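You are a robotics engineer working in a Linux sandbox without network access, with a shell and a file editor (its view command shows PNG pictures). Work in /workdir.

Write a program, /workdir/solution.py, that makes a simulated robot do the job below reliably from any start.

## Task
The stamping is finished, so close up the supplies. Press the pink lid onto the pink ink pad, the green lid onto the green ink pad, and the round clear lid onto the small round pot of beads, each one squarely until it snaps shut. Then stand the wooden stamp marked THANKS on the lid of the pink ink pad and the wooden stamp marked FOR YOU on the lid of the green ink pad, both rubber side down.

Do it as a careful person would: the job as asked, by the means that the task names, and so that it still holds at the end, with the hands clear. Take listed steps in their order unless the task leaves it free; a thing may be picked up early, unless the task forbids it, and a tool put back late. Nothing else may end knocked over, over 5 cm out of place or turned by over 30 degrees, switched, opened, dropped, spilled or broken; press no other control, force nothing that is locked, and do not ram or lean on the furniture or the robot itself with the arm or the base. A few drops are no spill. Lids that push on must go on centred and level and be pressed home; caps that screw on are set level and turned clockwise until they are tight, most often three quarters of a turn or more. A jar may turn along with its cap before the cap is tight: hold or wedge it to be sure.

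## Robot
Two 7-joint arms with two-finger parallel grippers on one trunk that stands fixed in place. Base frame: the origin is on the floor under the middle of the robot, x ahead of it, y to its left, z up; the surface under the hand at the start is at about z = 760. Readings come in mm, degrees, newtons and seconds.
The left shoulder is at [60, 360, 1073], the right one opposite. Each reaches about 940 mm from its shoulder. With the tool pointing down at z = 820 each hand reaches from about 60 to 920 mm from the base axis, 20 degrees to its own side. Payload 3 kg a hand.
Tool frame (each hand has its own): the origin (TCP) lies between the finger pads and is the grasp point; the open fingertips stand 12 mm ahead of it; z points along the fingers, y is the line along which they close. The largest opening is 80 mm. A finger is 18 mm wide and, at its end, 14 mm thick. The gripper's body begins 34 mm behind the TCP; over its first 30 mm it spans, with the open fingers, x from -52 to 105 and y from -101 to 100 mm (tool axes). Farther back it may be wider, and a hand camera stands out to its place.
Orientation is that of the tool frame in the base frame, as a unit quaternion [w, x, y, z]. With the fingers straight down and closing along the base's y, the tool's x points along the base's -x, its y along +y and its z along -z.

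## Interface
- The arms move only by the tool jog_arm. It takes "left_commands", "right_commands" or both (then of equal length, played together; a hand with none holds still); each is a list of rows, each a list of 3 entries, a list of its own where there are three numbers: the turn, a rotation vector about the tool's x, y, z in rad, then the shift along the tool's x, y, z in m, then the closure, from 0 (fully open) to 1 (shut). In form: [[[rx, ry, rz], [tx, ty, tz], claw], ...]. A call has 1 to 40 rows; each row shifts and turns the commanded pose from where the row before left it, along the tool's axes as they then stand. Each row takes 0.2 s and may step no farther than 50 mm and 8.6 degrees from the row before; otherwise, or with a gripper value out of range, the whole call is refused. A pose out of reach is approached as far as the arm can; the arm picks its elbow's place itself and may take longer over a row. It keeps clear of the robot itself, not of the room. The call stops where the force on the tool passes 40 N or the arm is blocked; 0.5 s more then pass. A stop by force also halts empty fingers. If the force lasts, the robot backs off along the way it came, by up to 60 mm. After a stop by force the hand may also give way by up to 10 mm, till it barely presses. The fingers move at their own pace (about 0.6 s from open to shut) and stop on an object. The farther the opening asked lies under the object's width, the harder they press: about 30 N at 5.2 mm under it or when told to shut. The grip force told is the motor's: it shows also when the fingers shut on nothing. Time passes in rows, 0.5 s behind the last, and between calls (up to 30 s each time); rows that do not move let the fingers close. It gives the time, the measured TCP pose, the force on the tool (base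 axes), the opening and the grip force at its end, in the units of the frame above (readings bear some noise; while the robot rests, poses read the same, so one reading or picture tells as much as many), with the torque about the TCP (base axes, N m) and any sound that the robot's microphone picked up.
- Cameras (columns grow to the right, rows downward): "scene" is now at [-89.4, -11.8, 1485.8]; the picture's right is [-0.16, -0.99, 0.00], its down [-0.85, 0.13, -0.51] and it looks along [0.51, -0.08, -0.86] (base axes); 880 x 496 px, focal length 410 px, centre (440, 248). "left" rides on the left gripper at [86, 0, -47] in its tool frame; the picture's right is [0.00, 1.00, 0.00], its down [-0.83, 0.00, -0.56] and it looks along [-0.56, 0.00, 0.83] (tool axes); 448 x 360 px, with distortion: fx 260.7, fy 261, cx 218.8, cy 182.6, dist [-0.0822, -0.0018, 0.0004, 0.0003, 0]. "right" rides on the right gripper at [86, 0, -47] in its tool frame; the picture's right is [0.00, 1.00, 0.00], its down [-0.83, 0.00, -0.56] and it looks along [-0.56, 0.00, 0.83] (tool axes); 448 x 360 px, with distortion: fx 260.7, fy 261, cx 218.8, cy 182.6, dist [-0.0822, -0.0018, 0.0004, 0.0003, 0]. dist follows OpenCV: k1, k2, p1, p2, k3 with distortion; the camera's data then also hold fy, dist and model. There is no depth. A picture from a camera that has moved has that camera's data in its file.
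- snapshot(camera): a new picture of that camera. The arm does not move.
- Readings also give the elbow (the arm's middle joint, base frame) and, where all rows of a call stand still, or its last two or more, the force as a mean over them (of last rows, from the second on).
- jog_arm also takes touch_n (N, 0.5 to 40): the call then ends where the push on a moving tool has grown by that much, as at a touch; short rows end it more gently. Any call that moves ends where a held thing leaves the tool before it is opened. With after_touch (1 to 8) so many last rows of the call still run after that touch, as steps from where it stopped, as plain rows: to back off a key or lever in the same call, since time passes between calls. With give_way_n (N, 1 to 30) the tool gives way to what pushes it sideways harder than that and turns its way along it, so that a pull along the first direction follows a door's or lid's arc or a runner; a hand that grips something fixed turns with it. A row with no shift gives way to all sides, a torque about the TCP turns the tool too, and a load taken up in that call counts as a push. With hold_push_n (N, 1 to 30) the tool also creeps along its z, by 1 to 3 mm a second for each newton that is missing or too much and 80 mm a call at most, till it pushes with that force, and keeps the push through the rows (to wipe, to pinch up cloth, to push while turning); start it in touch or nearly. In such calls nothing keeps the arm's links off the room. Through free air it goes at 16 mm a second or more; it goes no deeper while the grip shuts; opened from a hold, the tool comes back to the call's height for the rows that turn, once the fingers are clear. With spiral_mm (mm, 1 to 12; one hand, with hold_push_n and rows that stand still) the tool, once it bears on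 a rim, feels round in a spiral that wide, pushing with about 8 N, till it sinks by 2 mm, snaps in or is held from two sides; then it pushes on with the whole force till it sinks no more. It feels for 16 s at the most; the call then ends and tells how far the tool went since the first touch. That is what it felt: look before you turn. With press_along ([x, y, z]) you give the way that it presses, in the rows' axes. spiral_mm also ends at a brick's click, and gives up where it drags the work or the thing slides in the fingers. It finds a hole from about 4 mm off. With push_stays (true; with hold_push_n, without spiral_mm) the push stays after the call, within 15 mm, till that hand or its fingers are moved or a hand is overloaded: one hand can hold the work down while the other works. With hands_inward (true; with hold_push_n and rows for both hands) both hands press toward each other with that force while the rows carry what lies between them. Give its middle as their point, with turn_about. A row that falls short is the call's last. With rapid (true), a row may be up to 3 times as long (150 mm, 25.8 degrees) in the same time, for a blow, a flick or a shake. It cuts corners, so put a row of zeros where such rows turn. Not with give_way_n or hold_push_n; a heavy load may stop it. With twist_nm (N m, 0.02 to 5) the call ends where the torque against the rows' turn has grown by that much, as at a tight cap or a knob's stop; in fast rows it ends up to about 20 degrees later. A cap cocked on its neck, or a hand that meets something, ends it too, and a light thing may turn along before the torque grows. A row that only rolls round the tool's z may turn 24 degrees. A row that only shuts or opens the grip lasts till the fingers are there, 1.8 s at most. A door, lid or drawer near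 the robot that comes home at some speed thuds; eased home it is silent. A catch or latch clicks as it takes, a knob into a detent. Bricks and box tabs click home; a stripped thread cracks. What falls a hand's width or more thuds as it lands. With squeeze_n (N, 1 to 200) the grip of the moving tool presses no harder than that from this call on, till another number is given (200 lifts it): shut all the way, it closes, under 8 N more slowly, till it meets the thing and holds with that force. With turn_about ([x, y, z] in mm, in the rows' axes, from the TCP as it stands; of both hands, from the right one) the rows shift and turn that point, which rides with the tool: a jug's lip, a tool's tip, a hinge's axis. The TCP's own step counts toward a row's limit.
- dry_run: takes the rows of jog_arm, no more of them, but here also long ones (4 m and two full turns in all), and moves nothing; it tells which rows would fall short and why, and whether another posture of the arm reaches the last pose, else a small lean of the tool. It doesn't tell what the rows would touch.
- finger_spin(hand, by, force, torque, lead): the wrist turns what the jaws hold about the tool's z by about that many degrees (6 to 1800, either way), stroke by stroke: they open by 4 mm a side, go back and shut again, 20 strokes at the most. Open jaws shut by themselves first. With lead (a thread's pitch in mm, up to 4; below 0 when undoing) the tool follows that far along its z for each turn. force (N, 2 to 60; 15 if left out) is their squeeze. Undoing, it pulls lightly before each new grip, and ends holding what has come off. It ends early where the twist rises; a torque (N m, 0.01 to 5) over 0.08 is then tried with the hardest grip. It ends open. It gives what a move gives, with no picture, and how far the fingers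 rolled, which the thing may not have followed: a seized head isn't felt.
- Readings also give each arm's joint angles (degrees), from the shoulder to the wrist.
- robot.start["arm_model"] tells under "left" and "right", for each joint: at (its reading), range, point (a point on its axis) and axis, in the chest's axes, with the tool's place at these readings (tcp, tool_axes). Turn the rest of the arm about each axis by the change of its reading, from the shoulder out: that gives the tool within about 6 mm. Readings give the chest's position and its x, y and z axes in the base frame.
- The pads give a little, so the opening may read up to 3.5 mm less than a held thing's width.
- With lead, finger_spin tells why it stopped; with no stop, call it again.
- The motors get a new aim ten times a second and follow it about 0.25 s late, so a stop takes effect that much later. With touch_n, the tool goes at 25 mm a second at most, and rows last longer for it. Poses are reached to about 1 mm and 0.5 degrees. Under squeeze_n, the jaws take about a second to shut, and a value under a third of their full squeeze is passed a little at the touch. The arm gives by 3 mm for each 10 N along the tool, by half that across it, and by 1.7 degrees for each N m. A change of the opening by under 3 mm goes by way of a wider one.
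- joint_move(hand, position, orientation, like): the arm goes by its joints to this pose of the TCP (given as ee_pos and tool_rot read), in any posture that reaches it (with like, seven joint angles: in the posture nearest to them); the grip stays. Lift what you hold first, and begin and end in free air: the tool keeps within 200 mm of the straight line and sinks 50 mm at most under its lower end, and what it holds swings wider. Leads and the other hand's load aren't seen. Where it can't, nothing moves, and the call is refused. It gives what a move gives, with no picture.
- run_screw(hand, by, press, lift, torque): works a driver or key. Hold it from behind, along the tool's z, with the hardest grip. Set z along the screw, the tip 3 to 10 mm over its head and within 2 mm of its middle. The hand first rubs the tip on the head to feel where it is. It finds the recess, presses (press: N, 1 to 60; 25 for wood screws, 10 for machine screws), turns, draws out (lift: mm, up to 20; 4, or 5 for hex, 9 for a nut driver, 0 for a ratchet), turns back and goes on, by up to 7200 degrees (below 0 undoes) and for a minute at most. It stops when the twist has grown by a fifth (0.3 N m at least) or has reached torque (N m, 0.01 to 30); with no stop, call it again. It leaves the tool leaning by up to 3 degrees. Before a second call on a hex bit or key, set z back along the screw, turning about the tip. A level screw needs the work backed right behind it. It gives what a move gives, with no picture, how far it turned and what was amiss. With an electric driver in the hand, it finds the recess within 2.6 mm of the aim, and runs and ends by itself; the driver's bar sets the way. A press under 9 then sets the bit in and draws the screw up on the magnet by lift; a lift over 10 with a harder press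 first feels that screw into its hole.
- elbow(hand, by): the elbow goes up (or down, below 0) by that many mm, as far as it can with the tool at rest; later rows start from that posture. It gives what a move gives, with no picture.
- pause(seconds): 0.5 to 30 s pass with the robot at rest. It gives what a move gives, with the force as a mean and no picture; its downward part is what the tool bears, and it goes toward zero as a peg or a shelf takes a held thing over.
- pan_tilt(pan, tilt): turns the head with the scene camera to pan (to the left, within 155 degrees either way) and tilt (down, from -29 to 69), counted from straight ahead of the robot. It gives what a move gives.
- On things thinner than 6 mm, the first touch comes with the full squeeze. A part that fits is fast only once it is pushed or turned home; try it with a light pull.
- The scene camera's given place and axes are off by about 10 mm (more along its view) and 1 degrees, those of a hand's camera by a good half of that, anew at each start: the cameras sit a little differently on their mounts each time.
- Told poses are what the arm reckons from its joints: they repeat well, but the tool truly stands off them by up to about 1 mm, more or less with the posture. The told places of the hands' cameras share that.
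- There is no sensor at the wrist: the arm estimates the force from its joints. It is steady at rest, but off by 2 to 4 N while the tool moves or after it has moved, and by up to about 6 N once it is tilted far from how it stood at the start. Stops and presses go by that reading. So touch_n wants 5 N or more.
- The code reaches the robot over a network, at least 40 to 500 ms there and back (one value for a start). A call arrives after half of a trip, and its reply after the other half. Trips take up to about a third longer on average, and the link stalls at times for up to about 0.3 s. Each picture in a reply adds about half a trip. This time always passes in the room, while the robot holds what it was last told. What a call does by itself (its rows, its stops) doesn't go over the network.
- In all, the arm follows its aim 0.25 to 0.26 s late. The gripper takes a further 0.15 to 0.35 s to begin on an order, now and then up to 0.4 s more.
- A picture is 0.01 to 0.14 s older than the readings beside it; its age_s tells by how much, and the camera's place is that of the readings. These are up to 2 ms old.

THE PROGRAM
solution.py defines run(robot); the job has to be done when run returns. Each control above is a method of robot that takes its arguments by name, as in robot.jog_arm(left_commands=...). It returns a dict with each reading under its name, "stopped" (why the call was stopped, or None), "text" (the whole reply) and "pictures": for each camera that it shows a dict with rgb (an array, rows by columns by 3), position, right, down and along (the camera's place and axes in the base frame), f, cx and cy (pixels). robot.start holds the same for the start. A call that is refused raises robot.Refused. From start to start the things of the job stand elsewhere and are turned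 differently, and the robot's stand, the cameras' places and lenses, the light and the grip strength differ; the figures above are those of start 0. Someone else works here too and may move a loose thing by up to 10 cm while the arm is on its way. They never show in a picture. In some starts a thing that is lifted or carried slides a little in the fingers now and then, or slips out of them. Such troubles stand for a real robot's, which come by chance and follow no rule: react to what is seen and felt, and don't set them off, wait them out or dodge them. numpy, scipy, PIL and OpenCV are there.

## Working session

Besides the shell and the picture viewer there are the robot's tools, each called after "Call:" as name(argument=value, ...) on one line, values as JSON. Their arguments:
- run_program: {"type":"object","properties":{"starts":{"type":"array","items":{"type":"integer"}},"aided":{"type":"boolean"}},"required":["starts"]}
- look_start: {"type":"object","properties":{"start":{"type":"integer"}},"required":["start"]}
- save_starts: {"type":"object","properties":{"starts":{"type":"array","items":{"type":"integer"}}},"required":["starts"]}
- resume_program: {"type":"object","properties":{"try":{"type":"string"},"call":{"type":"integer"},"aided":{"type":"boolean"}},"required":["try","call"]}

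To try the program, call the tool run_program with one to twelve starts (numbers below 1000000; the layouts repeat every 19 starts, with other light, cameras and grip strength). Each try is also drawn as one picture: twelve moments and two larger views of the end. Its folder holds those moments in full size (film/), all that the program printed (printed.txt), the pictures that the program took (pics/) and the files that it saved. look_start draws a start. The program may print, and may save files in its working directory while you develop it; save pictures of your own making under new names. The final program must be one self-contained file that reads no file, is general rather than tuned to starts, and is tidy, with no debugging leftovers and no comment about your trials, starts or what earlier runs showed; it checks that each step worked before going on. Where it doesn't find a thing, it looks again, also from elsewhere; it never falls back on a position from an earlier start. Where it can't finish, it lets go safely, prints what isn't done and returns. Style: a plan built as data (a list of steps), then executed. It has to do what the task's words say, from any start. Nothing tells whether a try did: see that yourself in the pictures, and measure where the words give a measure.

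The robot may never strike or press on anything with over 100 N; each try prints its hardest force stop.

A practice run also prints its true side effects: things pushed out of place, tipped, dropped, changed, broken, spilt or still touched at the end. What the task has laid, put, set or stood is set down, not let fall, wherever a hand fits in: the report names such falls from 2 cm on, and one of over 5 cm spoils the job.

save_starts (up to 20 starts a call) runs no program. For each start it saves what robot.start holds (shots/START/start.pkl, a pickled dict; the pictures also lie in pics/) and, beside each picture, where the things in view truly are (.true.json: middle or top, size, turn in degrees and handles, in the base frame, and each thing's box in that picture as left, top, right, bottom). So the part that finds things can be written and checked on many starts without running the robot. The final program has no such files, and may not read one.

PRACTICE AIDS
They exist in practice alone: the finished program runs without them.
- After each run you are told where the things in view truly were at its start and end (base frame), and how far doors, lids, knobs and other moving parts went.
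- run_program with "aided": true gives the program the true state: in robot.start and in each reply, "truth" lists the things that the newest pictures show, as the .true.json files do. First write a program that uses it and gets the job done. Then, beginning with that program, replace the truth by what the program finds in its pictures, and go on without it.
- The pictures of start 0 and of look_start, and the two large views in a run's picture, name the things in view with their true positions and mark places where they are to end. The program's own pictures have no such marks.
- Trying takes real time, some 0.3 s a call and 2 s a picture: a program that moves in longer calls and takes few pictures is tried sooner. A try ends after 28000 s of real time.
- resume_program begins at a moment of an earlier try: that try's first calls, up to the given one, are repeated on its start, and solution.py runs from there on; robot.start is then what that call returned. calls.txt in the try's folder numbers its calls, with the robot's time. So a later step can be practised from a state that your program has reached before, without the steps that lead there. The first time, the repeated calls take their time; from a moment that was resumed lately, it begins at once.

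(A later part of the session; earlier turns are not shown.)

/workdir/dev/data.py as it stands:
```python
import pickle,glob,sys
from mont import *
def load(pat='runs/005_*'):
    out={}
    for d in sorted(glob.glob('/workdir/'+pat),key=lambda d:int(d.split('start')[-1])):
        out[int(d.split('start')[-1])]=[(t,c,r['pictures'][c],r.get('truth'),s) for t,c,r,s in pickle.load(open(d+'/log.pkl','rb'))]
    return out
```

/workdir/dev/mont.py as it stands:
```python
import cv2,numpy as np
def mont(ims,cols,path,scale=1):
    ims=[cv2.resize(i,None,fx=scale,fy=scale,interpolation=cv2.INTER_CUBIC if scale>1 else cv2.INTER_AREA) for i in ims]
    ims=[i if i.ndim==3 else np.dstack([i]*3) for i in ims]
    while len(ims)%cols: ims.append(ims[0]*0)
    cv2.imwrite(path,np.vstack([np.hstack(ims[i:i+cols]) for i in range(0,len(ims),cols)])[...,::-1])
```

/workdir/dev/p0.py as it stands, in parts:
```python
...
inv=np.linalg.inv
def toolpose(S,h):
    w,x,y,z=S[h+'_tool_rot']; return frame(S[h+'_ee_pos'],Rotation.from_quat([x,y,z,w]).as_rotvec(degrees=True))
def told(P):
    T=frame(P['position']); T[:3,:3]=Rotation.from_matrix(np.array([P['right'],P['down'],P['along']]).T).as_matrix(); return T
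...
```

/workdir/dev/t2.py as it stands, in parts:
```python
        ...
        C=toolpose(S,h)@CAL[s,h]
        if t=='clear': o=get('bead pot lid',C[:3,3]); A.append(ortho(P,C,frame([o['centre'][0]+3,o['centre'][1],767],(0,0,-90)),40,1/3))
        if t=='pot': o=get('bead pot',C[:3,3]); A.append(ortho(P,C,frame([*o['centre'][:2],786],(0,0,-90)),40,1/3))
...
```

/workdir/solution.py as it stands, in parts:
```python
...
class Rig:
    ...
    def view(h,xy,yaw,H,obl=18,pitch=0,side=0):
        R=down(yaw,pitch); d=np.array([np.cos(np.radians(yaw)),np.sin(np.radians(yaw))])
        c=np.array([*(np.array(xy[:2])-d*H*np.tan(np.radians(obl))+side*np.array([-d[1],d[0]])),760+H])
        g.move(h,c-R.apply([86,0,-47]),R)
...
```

View /workdir/pics/a.png

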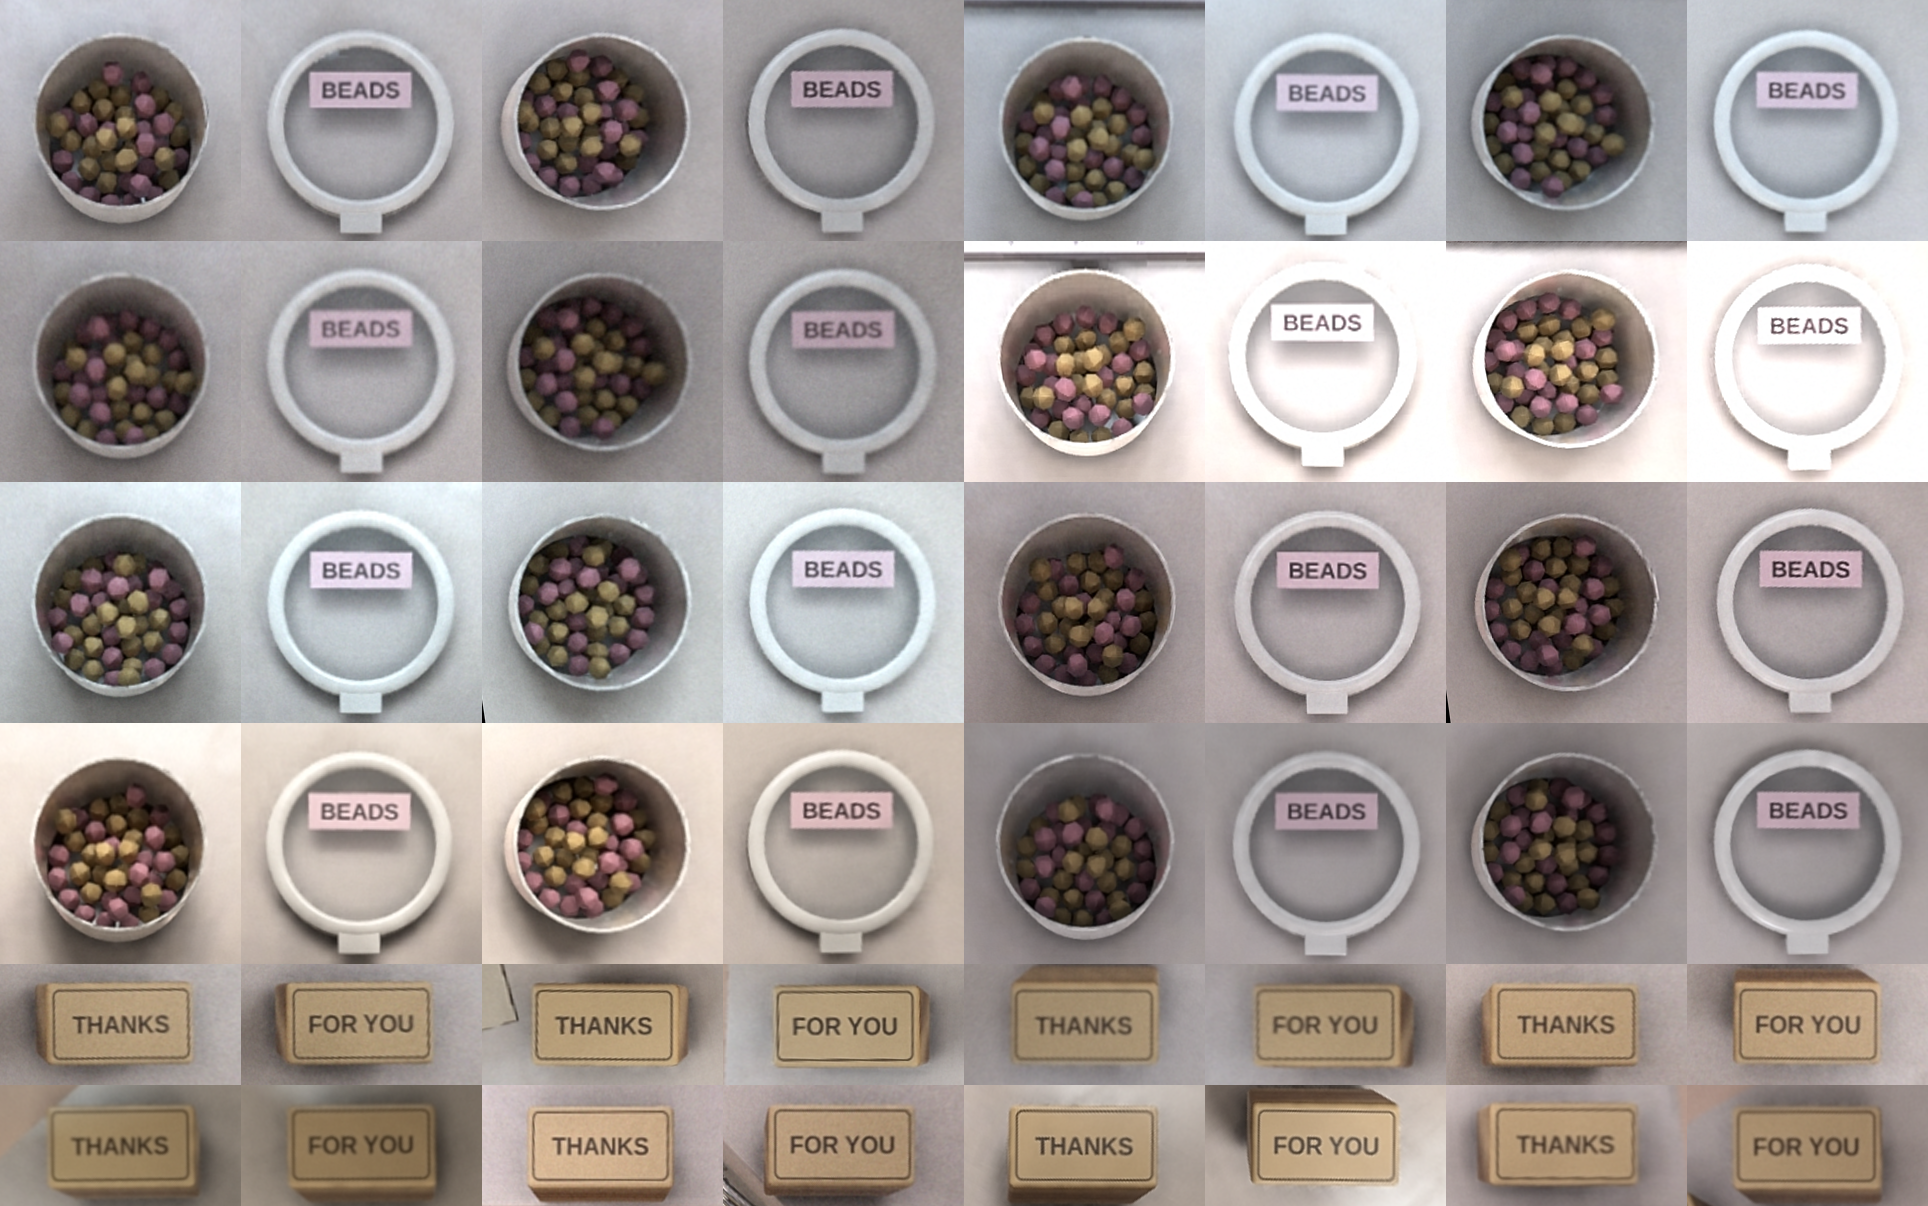

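```bash
cd /workdir/dev; cat > a_vision.py <<'EOF'
"""Close the two ink pads and the bead pot, then stand each stamp on its pad.

Lengths are in mm and angles in degrees. Poses are 4 x 4 matrices; a thing's own
frame has its origin in the middle of its underside, x along its length and z up.
"""
from dataclasses import dataclass
from functools import lru_cache
from itertools import product

import cv2
import numpy as np
from numpy.linalg import inv, norm
from scipy.ndimage import gaussian_filter1d, map_coordinates
from scipy.optimize import least_squares
from scipy.spatial.transform import Rotation

# (action, the thing that is moved, the thing that it goes on)
PLAN = [
    ("close", "pink lid", "pink pad"),
    ("close", "green lid", "green pad"),
    ("close", "clear lid", "bead pot"),
    ("stand", "THANKS stamp", "pink lid"),
    ("stand", "FOR YOU stamp", "green lid"),
]


@dataclass(frozen=True)
class Label:
    """Dark print on a light field on the top of a thing."""
    text: str
    text_size: tuple
    field: tuple
    offset: float = 0.0      # of the field's middle, along the thing's y
    border: tuple = None


@dataclass(frozen=True)
class Shape:
    kind: str
    length: float
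    width: float
    height: float
    seat: float = 0.0        # height of the underside of what belongs on it
    tint: int = 0            # +1 pink, -1 green
    label: Label = None

    @property
    def round(self):
        return self.kind in ("pot", "cap")


SHAPES = {
    "pink lid": Shape("lid", 90, 60, 8, seat=8, tint=1),
    "green lid": Shape("lid", 90, 60, 8, seat=8, tint=-1),
    "pink pad": Shape("pad", 90, 60, 14, seat=9, tint=1),
    "green pad": Shape("pad", 90, 60, 14, seat=9, tint=-1),
    "bead pot": Shape("pot", 59, 59, 26, seat=21),
    "clear lid": Shape("cap", 63, 63, 7.3, label=Label("BEADS", (25.8, 5.6), (32, 10), offset=10.3)),
    "THANKS stamp": Shape("stamp", 50, 28, 26, label=Label("THANKS", (32.6, 6), (48, 26), border=(45.4, 23.8))),
    "FOR YOU stamp": Shape("stamp", 50, 28, 26, label=Label("FOR YOU", (34.6, 6), (48, 26), border=(45.4, 23.8))),
}
FELT = (77.6, 47.6, 2.5)     # the inked part of a pad, and how far it stands out of the tray
POT_BORE = 27.9              # inner radius of the pot's rim
DESK = 760.0
AREA = ((300, 820), (-660, 660))      # the part of the desk that is searched


# ---------------------------------------------------------------- geometry

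def frame(position=(0, 0, 0), yaw=0.0, pitch=0.0, roll=0.0):
    pose = np.eye(4)
    pose[:3, :3] = Rotation.from_euler("ZYX", (yaw, pitch, roll), degrees=True).as_matrix()
    pose[:3, 3] = position
    return pose


def nudged(pose, change):
    """The pose, shifted and turned in its own axes by (x, y, z, yaw, pitch, roll)."""
    return pose @ frame(change[:3], *change[3:])


def apply(pose, points):
    return np.asarray(points, float) @ pose[:3, :3].T + pose[:3, 3]


def yaw_of(pose):
    return np.degrees(np.arctan2(pose[1, 0], pose[0, 0]))


def tilt_of(pose):
    return np.degrees(np.arccos(min(pose[2, 2], 1.0)))


def heading(yaw):
    return np.stack([np.cos(np.radians(yaw)), np.sin(np.radians(yaw))], -1)


def wrap(angle, period=360.0):
    return (angle + period / 2) % period - period / 2


def gap(shape, pose, points):
    """Distances, seen from above, from points (x, y) to a thing's outline; below 0 inside."""
    local = np.abs((np.asarray(points, float) - pose[:2, 3]) @ pose[:2, :2])
    if shape.round:
        return norm(local, axis=-1) - shape.width / 2
    beyond = local - (shape.length / 2, shape.width / 2)
    return norm(np.maximum(beyond, 0), axis=-1) + np.minimum(beyond.max(-1), 0)


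# ---------------------------------------------------------------- pictures

def blur(image, sigma):
    return cv2.GaussianBlur(image.astype(np.float32), (0, 0), sigma)


class View:
    """A picture with its camera's pose, its colours scaled so that the desk is white."""

    def __init__(self, picture, pose, hidden=()):
        self.pose = pose
        self.focal = np.array([picture["f"], picture.get("fy", picture["f"])])
        self.centre = np.array([picture["cx"], picture["cy"]])
        self.dist = np.asarray(picture.get("dist", np.zeros(5)), float)
        rgb = np.asarray(picture["rgb"], np.float32)
        paleness = rgb.min(2)
        rgb = rgb / np.maximum(np.median(rgb[paleness >= np.percentile(paleness, 60)], 0), 1)
        red, green, blue = cv2.split(rgb)
        self.grey = (red + green + blue) / 3
        self.magenta = (red + blue) / 2 - green
        self.yellow = green - blue
        self.clear = np.ones(self.grey.shape, np.float32)
        for corners in hidden:
            self.hide(corners)

    def hide(self, corners):
        """Ignore what lies behind the solid with these corners."""
        cv2.fillConvexPoly(self.clear, cv2.convexHull(self.project(corners).astype(np.int32)), 0)

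    def project(self, points, pose=None):
        local = apply(inv(self.pose if pose is None else pose), points)
        depth = np.maximum(local[..., 2], 5.0)
        x, y = local[..., 0] / depth, local[..., 1] / depth
        k1, k2, p1, p2, k3 = self.dist
        r2 = np.minimum(x * x + y * y, 2.5)
        radial = 1 + r2 * (k1 + r2 * (k2 + r2 * k3))
        bent = [x * radial + 2 * p1 * x * y + p2 * (r2 + 2 * x * x),
                y * radial + 2 * p2 * x * y + p1 * (r2 + 2 * y * y)]
        return self.centre + self.focal * np.stack(bent, -1)

    def sample(self, image, points):
        pixels = self.project(points)
        return map_coordinates(image, [pixels[..., 1], pixels[..., 0]], order=1)

    def sees(self, points):
        return self.sample(self.clear, points) > 0.99

    def pixel_size(self, point):
        return max(apply(inv(self.pose), point)[2], 20.0) / self.focal[0]


def lattice(size, pitch):
    """Points that cover a rectangle about the origin, as rows (y falling) and columns (x rising)."""
    xs, ys = ((np.arange(round(side / pitch)) - (round(side / pitch) - 1) / 2) * pitch for side in size)
    x, y = np.meshgrid(xs, -ys)
    return np.dstack([x, y, np.zeros_like(x)])


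class Chart:
    """What a view shows of a level plane, redrawn as from above at 1 mm a pixel."""

    def __init__(self, view, height, area):
        points = lattice(np.ptp(area, axis=1), 1.0) + (*np.mean(area, axis=1), DESK + height)
        self.xy = points[..., :2]
        self.seen = view.sees(points)
        self.grey = view.sample(view.grey, points)
        level = blur(self.grey, 1) + 0.05
        self.magenta = blur(view.sample(view.magenta, points), 1) / level
        self.yellow = blur(view.sample(view.yellow, points), 1) / level

    def peaks(self, score, least, count):
        """The places of the highest separate peaks of a score, with their values."""
        score = np.where(self.seen, score, 0).astype(np.float32)
        for _ in range(count):
            _, value, _, (column, row) = cv2.minMaxLoc(score)
            if value < least:
                return
            yield self.xy[row, column], value
            cv2.circle(score, (column, row), 26, 0, -1)


def ring_mean(image, inner, outer):
    """The mean of a chart's image over a ring about each pixel."""
    radius = norm(lattice((2 * int(outer) + 3,) * 2, 1.0), axis=-1)
    kernel = ((radius >= inner) & (radius <= outer)).astype(np.float32)
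    return cv2.filter2D(image.astype(np.float32), -1, kernel / kernel.sum(), borderType=cv2.BORDER_CONSTANT)


# ---------------------------------------------------------------- fitting shapes to pictures

# How far (x, y, z, yaw, pitch, roll) may be expected to differ from a first guess.
ON_DESK = (30, 30, 0.001, 30, 0.001, 0.001)
LEVEL = (30, 30, 30, 30, 0.001, 0.001)
ANYHOW = (30, 30, 30, 30, 3, 3)
IN_HAND = (10, 10, 10, 10, 1, 0.3)


def outline(shape, eye):
    """Points on the edge that shows best from the eye (in the thing's frame), with outward normals."""
    if shape.round:
        normals = np.c_[heading(np.arange(0, 360, 4) - 43.0), np.zeros(90)]
        return normals * POT_BORE + (0, 0, shape.height), normals
    length, width, side = FELT if shape.kind == "pad" else (shape.length, shape.width, 0)
    half = np.array([length - 0.5, width - 0.5, 0]) / 2       # blur eats a little of a coloured patch
    points, normals = [], []
    for normal in np.array([(1, 0, 0), (0, 1, 0), (-1, 0, 0), (0, -1, 0)], float):
        along = np.cross((0, 0, 1), normal)
        faces_eye = (eye - normal * half) @ normal > 0
        for share in np.linspace(-0.9, 0.9, 24):
            points.append((normal + share * along) * half + (0, 0, shape.height - side * faces_eye))
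            normals.append(normal)
    return np.array(points), np.array(normals)


@dataclass
class Edges:
    points: np.ndarray       # on the thing's outline, in its frame
    normals: np.ndarray
    pixels: np.ndarray       # where the picture shows the edge
    across: np.ndarray       # the edge's normals in the picture

    def misfit(self, view, pose, camera=None):
        return ((view.project(apply(pose, self.points), camera) - self.pixels) * self.across).sum(1)


def trace_edges(view, shape, pose, reach):
    """Search across the expected outline, as far as reach, for the real one."""
    points, normals = outline(shape, apply(inv(pose), view.pose[:3, 3]))
    steps = np.arange(-reach - 1.5, reach + 1.55, 0.1)
    rays = apply(pose, points[:, None] + steps[:, None] * normals[:, None])
    image = -np.log(view.grey + 0.3) if shape.round else view.magenta * shape.tint
    slope = -10 * gaussian_filter1d(view.sample(image, rays), 4, axis=1, order=1)
    seen = cv2.erode(view.sees(rays).astype(np.uint8), np.ones((1, 25), np.uint8)) > 0
    slope = np.where(seen & (np.abs(steps) <= reach), slope, 0)
    keep = (slope.max(1) > 0.008) & seen[:, len(steps) // 2]
    spots = rays[np.arange(len(rays)), slope.argmax(1)][keep]
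    pixels = view.project(spots)
    along = view.project(spots + np.cross((0, 0, 1), normals[keep]) @ pose[:3, :3].T) - pixels
    across = along[:, ::-1] * (1, -1) / norm(along, axis=1, keepdims=True)
    return Edges(points[keep], normals[keep], pixels, across)


def fit_outline(view, shape, guess, freedom, reaches):
    """The pose at which a lid's, pad's or pot's outline matches the picture, or None."""
    change = np.zeros(6)
    for reach in reaches:
        edges = trace_edges(view, shape, nudged(guess, change), reach)
        if len(edges.points) < 25:
            return None
        change = least_squares(lambda c: np.r_[edges.misfit(view, nudged(guess, c)), c / freedom],
                               change, loss="soft_l1", f_scale=0.5, x_scale=freedom, max_nfev=25).x
    pose = nudged(guess, change)
    good = np.abs(edges.misfit(view, pose)) < 1.5
    held_both_ways = np.abs(edges.normals[good, :2]).sum(0).min() >= 8
    if good.mean() < 0.65 or not held_both_ways:
        return None
    inside = apply(pose, edges.points - 4 * edges.normals)
    if shape.tint and np.median(shape.tint * view.sample(view.magenta / (view.grey + 0.05), inside)) < 0.08:
        return None
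    return pose


def fit_pot(view, shape, guess):
    """Settle on the rim, rather than on the edge of the heap of beads, and fit it."""
    points, normals = outline(shape, None)
    shifts = lattice((24, 24), 0.5).reshape(-1, 1, 3)
    image = np.log(view.grey + 0.3)
    step = max(0.6, view.pixel_size(guess[:3, 3]))
    rise = (view.sample(image, apply(guess, shifts + points + step * normals))
            - view.sample(image, apply(guess, shifts + points - step * normals)))
    guess = guess @ frame(shifts[np.clip(rise, -0.06, 0.06).sum(1).argmax(), 0])
    pose = fit_outline(view, shape, guess, ON_DESK, (2 * step, 1.5 * step))
    if pose is None:
        return None
    beads, desk = (np.median(view.sample(view.grey, apply(pose, points + out * normals))) for out in (-14, 10))
    return pose if beads < 0.7 * desk else None


@lru_cache(maxsize=None)
def label_print(label):
    """The label as a picture of 0.1 mm a pixel: 1 where it is light, 0 on the print."""
    sheet = np.zeros((200, 900), np.uint8)
    cv2.putText(sheet, label.text, (30, 150), cv2.FONT_HERSHEY_SIMPLEX, 4.5, 255, 19)
    left, top, width, height = cv2.boundingRect(sheet)
    ink = np.zeros((round(label.field[1] * 10), round(label.field[0] * 10)), np.uint8)
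    middle = np.array(ink.shape[::-1]) // 2
    half = np.round(np.array(label.text_size) * 5).astype(int)
    (x0, y0), (x1, y1) = middle - half, middle + half
    ink[y0:y1, x0:x1] = cv2.resize(sheet[top:top + height, left:left + width], (x1 - x0, y1 - y0))
    if label.border:
        half = np.round(np.array(label.border) * 5).astype(int)
        cv2.rectangle(ink, (middle - half).tolist(), (middle + half).tolist(), 255, 5)
    return 1 - ink.astype(np.float32) / 255


def label_pattern(view, shape, pose, pitch):
    """The label as sharp as this view shows it, and its pose in the thing's frame."""
    place = frame((0, shape.label.offset, shape.height))
    sigma = 10 * view.pixel_size((pose @ place)[:3, 3])
    size = tuple(round(side / pitch) for side in shape.label.field)
    return cv2.resize(blur(label_print(shape.label), sigma), size, interpolation=cv2.INTER_AREA), place


def fit_label(view, shape, guess, freedom, reach, turns=(0,)):
    """Find a thing's label within reach of the guess. Gives how alike it looks (to 1), and the pose."""
    pattern, place = label_pattern(view, shape, guess, 0.5)
    window = apply(place, lattice(np.add(shape.label.field, 2 * reach), 0.5))
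    matches = []
    for turn in turns:
        turned = guess @ frame(yaw=turn)
        match = cv2.matchTemplate(view.sample(view.grey, apply(turned, window)), pattern, cv2.TM_CCOEFF_NORMED)
        _, likeness, _, (column, row) = cv2.minMaxLoc(match)
        matches.append((likeness, turned @ frame((column / 2 - reach, reach - row / 2, 0))))
    start = max(matches, key=lambda match: match[0])[1]

    pattern, _ = label_pattern(view, shape, guess, 0.4)
    points = lattice(shape.label.field, 0.4).reshape(-1, 3)
    shading = np.linalg.qr(points + (0, 0, 1))[0]

    def contrast(values):
        values = values - shading @ (shading.T @ values)
        return values / (norm(values) + 1e-9)

    def misfit(change):
        return contrast(view.sample(view.grey.astype(float), apply(nudged(start, change) @ place, points))) - wanted

    wanted = contrast(pattern.ravel())
    change = least_squares(lambda c: np.r_[40 * misfit(c), c / freedom], np.zeros(6), x_scale=freedom, max_nfev=20).x
    pose = nudged(start, change)
    in_sight = view.sees(apply(pose @ place, points)).mean() > 0.8
    return (1 - norm(misfit(change)) ** 2 / 2) * in_sight, pose


# ---------------------------------------------------------------- finding things
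# Each finder yields (name, merit, pose) for what it finds of its kind within an area.

def find_lids_and_pads(view, area):
    chart = Chart(view, 11, area)
    for colour, tint in (("pink", 1), ("green", -1)):
        mask = ((chart.magenta * tint > (0.25 if tint > 0 else 0.12)) & chart.seen).astype(np.uint8)
        mask = cv2.morphologyEx(mask, cv2.MORPH_OPEN, np.ones((3, 3), np.uint8))
        for contour in cv2.findContours(mask, cv2.RETR_EXTERNAL, cv2.CHAIN_APPROX_NONE)[0]:
            rim = chart.xy[contour[:, 0, 1], contour[:, 0, 0]].astype(np.float32)
            middle, (length, width), yaw = cv2.minAreaRect(rim)
            if length < width:
                length, width, yaw = width, length, yaw + 90
            fill = cv2.contourArea(contour) / max(length * width, 1)
            if not (64 < length < 110 and 38 < width < 75 and fill > 0.8):
                continue
            face = apply(frame((*middle, DESK + 11), yaw), lattice((0.7 * length, 0.6 * width), 1.0))
            shade = blur(view.sample(view.grey, face), 0.8)
            lettered = np.std(shade - blur(shade, 5)) > 0.035 * np.mean(shade)
            name = colour + (" lid" if lettered else " pad")
            near = view.pixel_size(face[0, 0]) < 0.8
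            pose = fit_outline(view, SHAPES[name], frame((*middle, DESK), yaw),
                               ANYHOW if lettered and near else LEVEL, (9, 3, 2))
            if pose is not None and -25 < pose[2, 3] - DESK < 45:
                yield name, fill, pose


def find_pot(view, area):
    chart = Chart(view, 20, area)
    dark = (chart.grey < 0.75 * ring_mean(chart.grey, 0, 60) / (ring_mean(chart.grey > 0, 0, 60) + 0.01)) & chart.seen
    pink = ring_mean(dark & (chart.magenta > 0.1) & (chart.yellow < 0.05), 0, 22)
    gold = ring_mean(dark & (chart.yellow > 0.15), 0, 22)
    score = np.minimum(np.minimum(pink, gold) / 0.08, 1) * (ring_mean(dark, 0, 22) - ring_mean(dark, 36, 42))
    for middle, merit in chart.peaks(score, 0.4, 3):
        pose = fit_pot(view, SHAPES["bead pot"], frame((*middle, DESK)))
        if pose is not None:
            yield "bead pot", merit, pose


def find_clear_lid(view, area):
    shape = SHAPES["clear lid"]
    chart = Chart(view, shape.height, area)
    shade = np.log(blur(chart.grey, 0.8) + 0.05)
    ridge = cv2.morphologyEx(shade, cv2.MORPH_TOPHAT, cv2.getStructuringElement(cv2.MORPH_ELLIPSE, (11, 11)))
    ridge = np.minimum(ridge / 0.08, 1) * chart.seen
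    score = ring_mean(ridge, 27, 30) - (ring_mean(ridge, 21, 24) + ring_mean(ridge, 33, 36)) / 2
    for middle, merit in chart.peaks(score, 0.3, 3):
        likeness, pose = fit_label(view, shape, frame((*middle, DESK)), ON_DESK, 4, range(0, 360, 6))
        if likeness > 0.6:
            yield "clear lid", likeness * merit, pose


def wood_on_desk(chart):
    """Wood-coloured pixels, without the floor beyond the desk's edge."""
    bare = (np.abs(chart.yellow) < 0.1) & (chart.grey > 0.5) & chart.seen
    bare = cv2.morphologyEx(bare.astype(np.uint8), cv2.MORPH_OPEN, np.ones((9, 9), np.uint8))
    desk = np.zeros_like(bare)
    patches = cv2.findContours(bare, cv2.RETR_EXTERNAL, cv2.CHAIN_APPROX_SIMPLE)[0]
    if patches:
        cv2.fillConvexPoly(desk, cv2.convexHull(max(patches, key=cv2.contourArea)), 1)
    return (chart.yellow > 0.15) & (desk > 0) & chart.seen


def find_stamps(view, area):
    names = [name for name, shape in SHAPES.items() if shape.kind == "stamp"]
    chart = Chart(view, 26, area)
    wood = wood_on_desk(chart) * np.minimum(chart.grey, 0.8)
    eye = view.pose[:3, 3]
    for middle, _ in chart.peaks(ring_mean(wood, 0, 18) - ring_mean(wood, 36, 44), 0.12, 4):
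        readings = []
        for name, raised in product(names, (0, 17)):       # on the desk, or on a closed pad
            place = middle + (eye[:2] - middle) * raised / (eye[2] - DESK - 26)
            readings.append((name, *fit_label(view, SHAPES[name], frame((*place, DESK + raised)), LEVEL,
                                              14, range(0, 360, 6))))
        name, likeness, pose = max(readings, key=lambda reading: reading[1])
        if likeness > 0.6:
            yield name, likeness, pose


FINDERS = {"lid": find_lids_and_pads, "pad": find_lids_and_pads, "pot": find_pot,
           "cap": find_clear_lid, "stamp": find_stamps}


def finger_solids(tool, opening):
    """The corners of two solids that enclose the fingers."""
    corners = [(x, opening / 2 + out, z) for x in (-12, 12)
               for out, z in ((-2, 14), (17, 14), (-2, -14), (42, -14), (42, -30), (10, -30))]
    return [apply(tool, np.multiply(corners, (1, side, 1))) for side in (-1, 1)]
EOF
cat > t3.py <<'EOF'
import a_vision as A, time
from a_vision import *
from p0 import toolpose,told
from data import *
np.set_printoptions(precision=1,suppress=True,linewidth=170)
D=load(); CAL=pickle.load(open('cal.pkl','rb'))
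TN={'lid':'ink pad lid','pad':'ink pad','pot':'bead pot','cap':'bead pot lid','stamp':'rubber stamp'}
for s,L in D.items():
    allT=[o for t,c,P,T,S in L if t!='held' for o in T]
    R={};t0=time.time()
    for t,h,P,T,S in L:
        if t!='survey': continue
        tool=toolpose(S,h); v=View(P,told(P),finger_solids(tool,80))
        for f in set(FINDERS.values()):
            for n,m,p in f(v,AREA):
                e=min(np.hypot(*(p[:2,3]-o['centre'][:2])) for o in allT if o['name']==TN[SHAPES[n].kind])
                R.setdefault(n,[]).append('%.2f/%d'%(m,e))
    print(s,'%.0fs'%(time.time()-t0),'; '.join(n[:7]+' '+' '.join(R.get(n,['MISSING'])) for n in SHAPES))
EOF
python3 t3.py
```

```text
1 17s pink li 0.99/2 0.98/2; green l 0.98/2 0.98/2; pink pa 0.96/1 0.96/2; green p 0.95/1 0.95/2; bead po 0.93/9 0.94/4; clear l 0.78/15 0.22/339 0.84/8; THANKS  0.92/7 0.71/15 0.92/4; FOR YOU 0.89/1
2 16s pink li 0.99/3 0.98/12; green l 0.98/4 0.99/3; pink pa 0.94/3 0.96/13; green p 0.96/4 0.96/3; bead po 0.94/13; clear l 0.85/11; THANKS  0.90/11 0.87/0; FOR YOU 0.83/5
3 16s pink li 1.00/5 0.97/4; green l 1.00/6 0.98/4; pink pa 0.96/2 0.96/4; green p 0.96/7 0.96/3; bead po 0.97/3 0.78/2; clear l 0.85/7 0.88/2 0.24/186; THANKS  0.96/7 0.94/1; FOR YOU 0.92/10 0.94/3
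5 18s pink li 0.97/2 0.98/3; green l 0.99/2 0.98/3; pink pa 0.93/0 0.96/2; green p 0.96/2 0.96/1; bead po 0.91/0 0.92/3; clear l 0.41/4 0.66/6; THANKS  0.92/8 0.94/3 0.67/17 0.65/14; FOR YOU 0.92/4 0.91/4
9 16s pink li 1.00/6 0.99/10; green l 0.99/5 0.97/7; pink pa 0.97/7 0.96/9; green p 0.96/4 0.96/7; bead po 0.84/11 0.41/38 0.85/7; clear l 0.63/8 0.21/101 0.84/4; THANKS  0.96/3 0.96/9; FOR YOU 0.94/3
10 17s pink li 0.99/9 0.98/4; green l 0.98/9 0.97/5; pink pa 0.96/10 0.97/5; green p 0.96/8 0.95/9; bead po 0.94/5 0.96/3; clear l 0.76/5 0.76/2; THANKS  0.91/12 0.94/15; FOR YOU 0.91/11
12 19s pink li 0.97/9 0.98/4; green l 0.99/8 0.97/4; pink pa 0.93/9 0.96/3; green p 0.97/9 0.96/2; bead po 0.81/2 0.78/12 0.43/35; clear l 0.81/7 0.83/8; THANKS  0.89/7 0.89/10 0.84/14; FOR YOU 0.86/3 0.86/9
13 16s pink li 0.99/5 0.98/3; green l 0.99/7 0.97/4; pink pa MISSING; green p 0.96/9 0.96/5; bead po 0.96/2 0.90/0; clear l 0.80/8 0.82/3; THANKS  0.95/6 0.94/3; FOR YOU 0.94/7
```

```bash
cd /workdir/dev; python3 - <<'EOF'
s=open('a_vision.py').read()
s=s.replace("[pixels[..., 1], pixels[..., 0]], order=1)","[pixels[..., 1], pixels[..., 0]], output=float, order=1)")
s=s.replace("view.grey.astype(float)","view.grey")
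old=s[s.index("    window = apply(place, lattice(np.add(shape.label.field"):s.index("        _, likeness, _, (column, row) = cv2.minMaxLoc(match)")]
new='''    patch = view.sample(view.grey, apply(guess, lattice((110, 110), 0.5) + (0, 0, shape.height))).astype(np.float32)
    window = apply(place, lattice(np.add(shape.label.field, 2 * reach), 0.5))
    matches = []
    for turn in turns:
        turned = guess @ frame(yaw=turn)
        cells = apply(frame(yaw=turn), window)[..., :2] * (2, -2) + (len(patch) - 1) / 2
        match = cv2.matchTemplate(cv2.remap(patch, cells.astype(np.float32), None, cv2.INTER_LINEAR),
                                  pattern, cv2.TM_CCOEFF_NORMED)
'''
s=s.replace(old,new)
s=s.replace("chart.peaks(score, 0.4, 3)","chart.peaks(score, 0.55, 3)").replace('''        if likeness > 0.6:
            yield "clear lid"''','''        if likeness > 0.7:
            yield "clear lid"''').replace('''        if likeness > 0.6:
            yield name''','''        if likeness > 0.72:
            yield name''')
open('a_vision.py','w').write(s)
EOF
cat > t4.py <<'EOF'
import a_vision as A, time
from a_vision import *
from p0 import toolpose,told
from data import *
np.set_printoptions(precision=1,suppress=True,linewidth=170)
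D=load(); CAL=pickle.load(open('cal.pkl','rb'))
TN={'lid':'ink pad lid','pad':'ink pad','pot':'bead pot','cap':'bead pot lid','stamp':'rubber stamp'}
K={'cal':'lid','pad':'pad','pot':'pot','clear':'cap','stamp':'stamp','held':'pot'}
R={};t0=time.time()
for s,L in D.items():
    allT=[o for t,c,P,T,S in L if t!='held' for o in T]
    for t,h,P,T,S in L:
        if t not in K: continue
        tool=toolpose(S,h); v=View(P,tool@CAL[s,h],finger_solids(tool,S[h+'_width']))
        c=apply(tool,(40,0,0))[:2]; k=K[t]
        o=min([o for o in allT if o['name']==TN[k]],key=lambda o:norm(c-o['centre'][:2])); c=np.array(o['centre'][:2])+((3,0) if k=='cap' else 0)
        F=[(n,m,p) for n,m,p in FINDERS[k](v,np.c_[c-100,c+100]) if norm(p[:2,3]-c)<30]
        R.setdefault(t,{}).setdefault(s,[]).append(' '.join('%s %.2f (%.1f %.1f %.1f %.1f t%.0f)'%(n[0]+n[-3],m,*(p[:3,3]-[*c,760]),wrap(yaw_of(p)-o['yaw'],180)*(k!='pot'),tilt_of(p)) for n,m,p in F) or 'NONE')
for t in R:
    for s in R[t]: print(t,s,' | '.join(R[t][s]))
print(time.time()-t0)
EOF
python3 t4.py
```

```text
cal 1 gl 0.97 (0.3 0.3 -0.9 0.0 t0) | gl 0.99 (0.3 0.3 -1.2 0.0 t0) | gl 1.00 (0.1 0.4 -0.8 -0.0 t0) | gl 1.00 (0.1 0.3 -0.7 0.0 t0) | gl 0.98 (0.1 0.4 -0.9 -0.1 t0) | pl 0.99 (-0.3 0.3 0.1 0.2 t0) | pl 0.99 (-0.1 0.2 -0.4 0.2 t0) | pl 1.00 (-0.1 0.5 -0.1 0.1 t0) | pl 0.99 (-0.3 0.6 0.1 0.2 t0) | pl 0.99 (-0.1 0.4 -0.1 0.1 t0)
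cal 2 gl 1.00 (-0.2 -0.3 -0.7 -0.4 t0) | gl 0.98 (-0.1 -0.3 -1.1 -0.5 t1) | gl 0.99 (-0.4 -0.3 -0.4 -0.3 t0) | gl 1.00 (-0.5 -0.3 -0.5 -0.4 t0) | gl 1.00 (-0.5 -0.2 -0.6 -0.3 t0) | pl 0.97 (-1.0 -0.4 -1.1 -0.4 t0) | pl 0.98 (-1.0 -0.4 -1.3 -0.6 t0) | pl 0.99 (-1.0 -0.2 -0.6 -0.4 t0) | pl 0.98 (-1.1 0.1 -0.8 -0.6 t0) | pl 0.99 (-0.9 -0.4 -1.1 -0.5 t0)
cal 3 gl 0.99 (0.1 -0.2 -0.5 0.0 t0) | gl 1.00 (0.6 -0.1 -1.4 0.1 t0) | gl 1.00 (0.0 0.1 -0.7 -0.1 t0) | gl 1.00 (0.1 0.3 -0.5 -0.1 t1) | gl 1.00 (-0.4 0.0 -0.9 -0.1 t0) | pl 0.98 (0.1 0.5 -0.1 0.4 t0) | pl 0.98 (0.2 -0.0 -0.7 0.2 t0) | pl 1.00 (-0.1 0.1 0.1 0.4 t0) | pl 1.00 (0.0 0.6 0.3 0.4 t0) | pl 0.99 (-0.0 0.2 0.0 0.2 t0)
cal 5 gl 1.00 (0.0 0.6 -0.4 -0.1 t0) | gl 0.99 (0.2 0.3 -0.8 0.0 t0) | gl 1.00 (0.3 0.2 -0.7 -0.1 t0) | gl 1.00 (0.3 -0.0 -0.5 -0.2 t0) | gl 0.98 (0.3 0.3 -0.5 -0.2 t0) | pl 0.99 (0.5 -0.4 0.7 0.2 t0) | pl 0.99 (0.7 -0.4 0.7 0.1 t0) | pl 1.00 (0.6 -0.6 0.5 0.1 t0) | pl 0.98 (0.7 -0.4 0.6 0.2 t0) | pl 0.98 (0.8 -0.4 0.5 0.2 t0)
cal 9 gl 0.99 (0.1 -0.1 -0.5 0.2 t0) | gl 1.00 (0.6 0.0 -1.5 0.2 t0) | gl 1.00 (-0.1 0.3 -0.7 0.2 t0) | gl 1.00 (-0.2 0.5 -0.4 0.2 t0) | gl 1.00 (-0.5 0.3 -0.5 0.2 t0) | pl 0.98 (0.1 -0.1 0.1 -0.1 t0) | pl 1.00 (0.2 -0.2 -0.6 -0.1 t0) | pl 0.97 (0.2 0.1 -0.2 -0.2 t0) | pl 0.99 (0.0 0.3 0.2 -0.1 t0) | pl 0.99 (0.3 -0.1 -0.1 -0.2 t0)
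cal 10 gl 0.99 (-0.0 0.2 -1.6 -0.4 t0) | gl 0.98 (-0.0 0.5 -1.5 -0.4 t0) | gl 0.99 (-0.5 0.6 -1.4 -0.2 t1) | gl 0.99 (-0.7 1.0 -1.0 -0.2 t0) | gl 0.99 (-0.9 0.7 -1.2 -0.3 t0) | pl 1.00 (-0.2 -0.7 0.3 -0.3 t0) | pl 0.99 (-0.2 -0.7 0.3 -0.4 t0) | pl 0.99 (-0.2 -0.7 0.4 -0.2 t0) | pl 0.98 (-0.2 -0.6 0.4 -0.2 t0) | pl 0.99 (-0.1 -0.7 0.4 -0.4 t0)
cal 12 gl 0.99 (0.1 0.1 -0.1 -0.5 t0) | gl 0.98 (0.2 0.1 -0.3 -0.5 t0) | gl 1.00 (0.1 0.2 -0.0 -0.4 t0) | gl 1.00 (0.1 -0.2 0.0 -0.5 t0) | gl 0.99 (0.1 0.1 0.0 -0.5 t0) | pl 0.98 (0.4 1.1 -0.8 -0.1 t0) | pl 0.99 (0.3 0.6 -0.9 -0.2 t0) | pl 1.00 (0.1 0.8 -0.1 -0.3 t0) | pl 0.99 (0.2 0.9 -0.3 -0.1 t0) | pl 1.00 (0.1 0.8 -0.7 -0.1 t0)
cal 13 gl 1.00 (-0.4 1.0 0.1 0.3 t0) | gl 1.00 (-0.1 0.7 -0.6 0.3 t0) | gl 1.00 (-0.2 0.7 0.3 0.3 t0) | gl 1.00 (0.1 -0.0 0.2 0.2 t0) | gl 1.00 (0.2 0.4 0.5 0.3 t0) | pl 1.00 (-0.3 -0.5 0.6 -0.3 t0) | pl 0.99 (-0.2 -0.2 0.6 -0.4 t0) | pl 0.99 (-0.1 -0.3 0.9 -0.2 t0) | pl 1.00 (-0.3 0.2 0.9 -0.3 t0) | pl 1.00 (0.2 -0.3 0.8 -0.3 t0)
pad 1 gp 0.96 (0.2 0.8 -0.9 -0.2 t0) | gp 0.97 (0.2 0.2 -1.0 -0.1 t0) | pp 0.96 (-0.2 0.1 0.0 -0.3 t0) | pp 0.97 (-0.4 0.2 -0.0 -0.3 t0)
pad 2 gp 0.97 (-0.7 -0.2 -0.4 -0.0 t0) | gp 0.97 (-0.7 0.4 -0.3 -0.1 t0) | pp 0.97 (-0.9 -0.3 -1.1 -0.9 t0) | pp 0.96 (-1.5 -0.5 -1.4 -0.8 t0)
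pad 3 gp 0.96 (-0.0 0.4 -1.0 0.4 t0) | gp 0.96 (0.2 0.3 -0.8 0.4 t0) | pp 0.97 (-0.2 0.2 0.2 0.3 t0) | pp 0.97 (-0.3 0.1 -0.1 0.2 t0)
pad 5 gp 0.96 (0.2 0.4 -0.9 0.0 t0) | gp 0.96 (-0.0 0.3 -0.6 0.2 t0) | pp 0.96 (0.8 -0.6 0.8 -0.2 t0) | pp 0.96 (0.7 -0.4 0.9 -0.3 t0)
pad 9 gp 0.97 (0.1 0.5 -0.5 0.6 t0) | gp 0.97 (0.3 0.4 -0.6 0.4 t0) | pp 0.97 (0.1 0.4 0.4 -0.3 t0) | pp 0.97 (-0.2 -0.1 -0.0 -0.4 t0)
pad 10 gp 0.96 (-0.5 1.1 -1.7 -0.8 t0) | gp 0.96 (0.0 0.8 -1.7 -0.7 t0) | pp 0.97 (-0.5 -0.7 0.6 -0.5 t0) | pp 0.97 (-0.4 -0.8 0.6 -0.5 t0)
pad 12 gp 0.96 (0.2 -0.0 -0.3 -0.5 t0) | gp 0.96 (-0.0 0.2 -0.2 -0.5 t0) | pp 0.96 (0.3 0.8 -0.3 -0.5 t0) | pp 0.96 (0.3 1.1 -0.5 -0.5 t0)
pad 13 gp 0.96 (0.5 0.5 -0.2 0.8 t0) | gp 0.96 (-0.5 0.4 0.2 0.8 t0) | pp 0.97 (0.1 0.1 0.8 -0.0 t0) | pp 0.96 (-0.3 -0.4 0.6 0.0 t0)
stamp 1 Ta 0.87 (1.4 0.0 -2.8 0.6 t0) | Fa 0.83 (1.1 0.1 -3.0 0.4 t0)
stamp 2 Ta 0.83 (0.6 0.3 -2.7 -0.4 t0) | Fa 0.79 (0.6 0.4 -3.1 0.2 t0)
stamp 3 Ta 0.89 (1.4 -0.2 -2.2 -0.1 t0) | Fa 0.88 (1.4 0.0 -3.0 0.1 t0)
stamp 5 Ta 0.87 (0.8 0.1 -2.1 -0.1 t0) | Fa 0.84 (1.2 0.2 -2.5 -0.3 t0)
stamp 9 Ta 0.88 (1.3 0.2 -2.8 0.7 t0) | Fa 0.84 (1.6 0.1 -3.0 0.6 t0)
stamp 10 Ta 0.84 (1.0 0.7 -3.1 0.1 t0) | Fa 0.83 (1.3 0.5 -3.3 0.0 t0)
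stamp 12 Ta 0.82 (0.7 -0.1 -1.6 -0.3 t0) | Fa 0.79 (1.4 0.2 -2.3 -0.5 t0)
stamp 13 Ta 0.91 (0.4 0.4 -1.7 -0.1 t0) Ta 0.74 (2.8 0.2 -5.2 -0.1 t0) | Fa 0.87 (0.7 0.4 -1.8 0.1 t0)
pot 1 bp 0.92 (-0.3 0.0 0.0 0.0 t0) | bp 0.91 (-0.4 0.2 0.0 0.0 t0)
pot 2 bp 0.90 (-1.4 -0.5 0.0 0.0 t0) | bp 0.93 (-0.6 -0.2 0.0 0.0 t0)
pot 3 bp 0.92 (0.0 -0.2 0.0 0.0 t0) | bp 0.93 (-0.1 -0.2 0.0 0.0 t0)
pot 5 bp 0.84 (0.9 -0.4 0.0 -0.0 t0) | bp 0.90 (0.9 -0.8 0.0 -0.0 t0)
pot 9 bp 0.86 (0.2 0.2 0.0 -0.0 t0) | bp 0.90 (0.2 -0.0 0.0 -0.0 t0)
pot 10 bp 0.93 (0.2 -0.7 0.0 0.0 t0) | bp 0.93 (0.1 -0.9 0.0 0.0 t0)
pot 12 bp 0.82 (-0.0 0.6 0.0 0.0 t0) | bp 0.82 (-0.3 0.3 0.0 0.0 t0)
pot 13 bp 0.95 (0.2 -0.1 0.0 0.0 t0) | bp 0.96 (0.6 -0.3 0.0 0.0 t0)
clear 1 cl 0.83 (-0.4 0.0 0.0 0.0 t0) | cl 0.82 (-0.0 0.4 0.0 0.1 t0)
clear 2 cl 0.86 (-1.4 -0.7 0.0 -0.5 t0) | cl 0.86 (-0.4 0.2 -0.0 -0.6 t0)
clear 3 cl 0.85 (0.3 -0.0 0.0 0.2 t0) | cl 0.86 (0.2 -0.0 0.0 0.5 t0)
clear 5 cl 0.49 (2.4 0.8 0.0 0.0 t0) | cl 0.56 (1.5 -0.7 0.0 0.2 t0)
clear 9 cl 0.82 (0.2 -0.1 0.0 -0.3 t0) | cl 0.82 (0.7 -0.0 0.0 -0.0 t0)
clear 10 cl 0.79 (0.1 -0.9 0.0 -0.5 t0) | cl 0.79 (0.6 -1.1 0.0 -0.3 t0)
clear 12 cl 0.83 (0.1 0.5 0.0 -0.4 t0) | cl 0.83 (0.5 0.6 0.0 -0.2 t0)
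clear 13 cl 0.83 (0.2 -0.5 0.0 -0.1 t0) | cl 0.82 (0.6 -0.3 0.0 -0.2 t0)
held 1 bp 0.91 (-0.4 0.3 0.0 0.0 t0) | bp 0.91 (-0.5 0.3 0.0 0.0 t0) | bp 1.00 (-0.3 0.1 0.0 0.0 t0)
held 2 bp 0.92 (0.0 -0.6 -0.0 0.0 t0) | bp 0.91 (-0.4 0.0 0.0 0.0 t0) | bp 0.99 (-1.3 0.0 -0.0 0.0 t0)
held 3 bp 0.92 (-0.3 -0.1 0.0 0.0 t0) | bp 0.94 (-0.4 -0.1 0.0 0.0 t0) | bp 1.00 (0.3 -0.1 0.0 0.0 t0)
held 5 bp 0.88 (0.4 -0.6 0.0 -0.0 t0) | NONE | NONE
held 9 bp 0.84 (0.2 -0.2 0.0 -0.0 t0) | bp 0.86 (0.2 0.1 0.0 -0.0 t0) | NONE
held 10 bp 0.92 (0.3 -1.3 0.0 0.0 t0) | bp 0.94 (0.4 -0.9 0.0 0.0 t0) | bp 0.99 (0.5 -0.9 0.0 0.0 t0)
held 12 bp 0.80 (0.1 0.6 0.0 0.0 t0) | bp 0.81 (0.0 0.5 0.0 0.0 t0) | NONE
held 13 NONE | NONE | NONE
40.19365096092224
```

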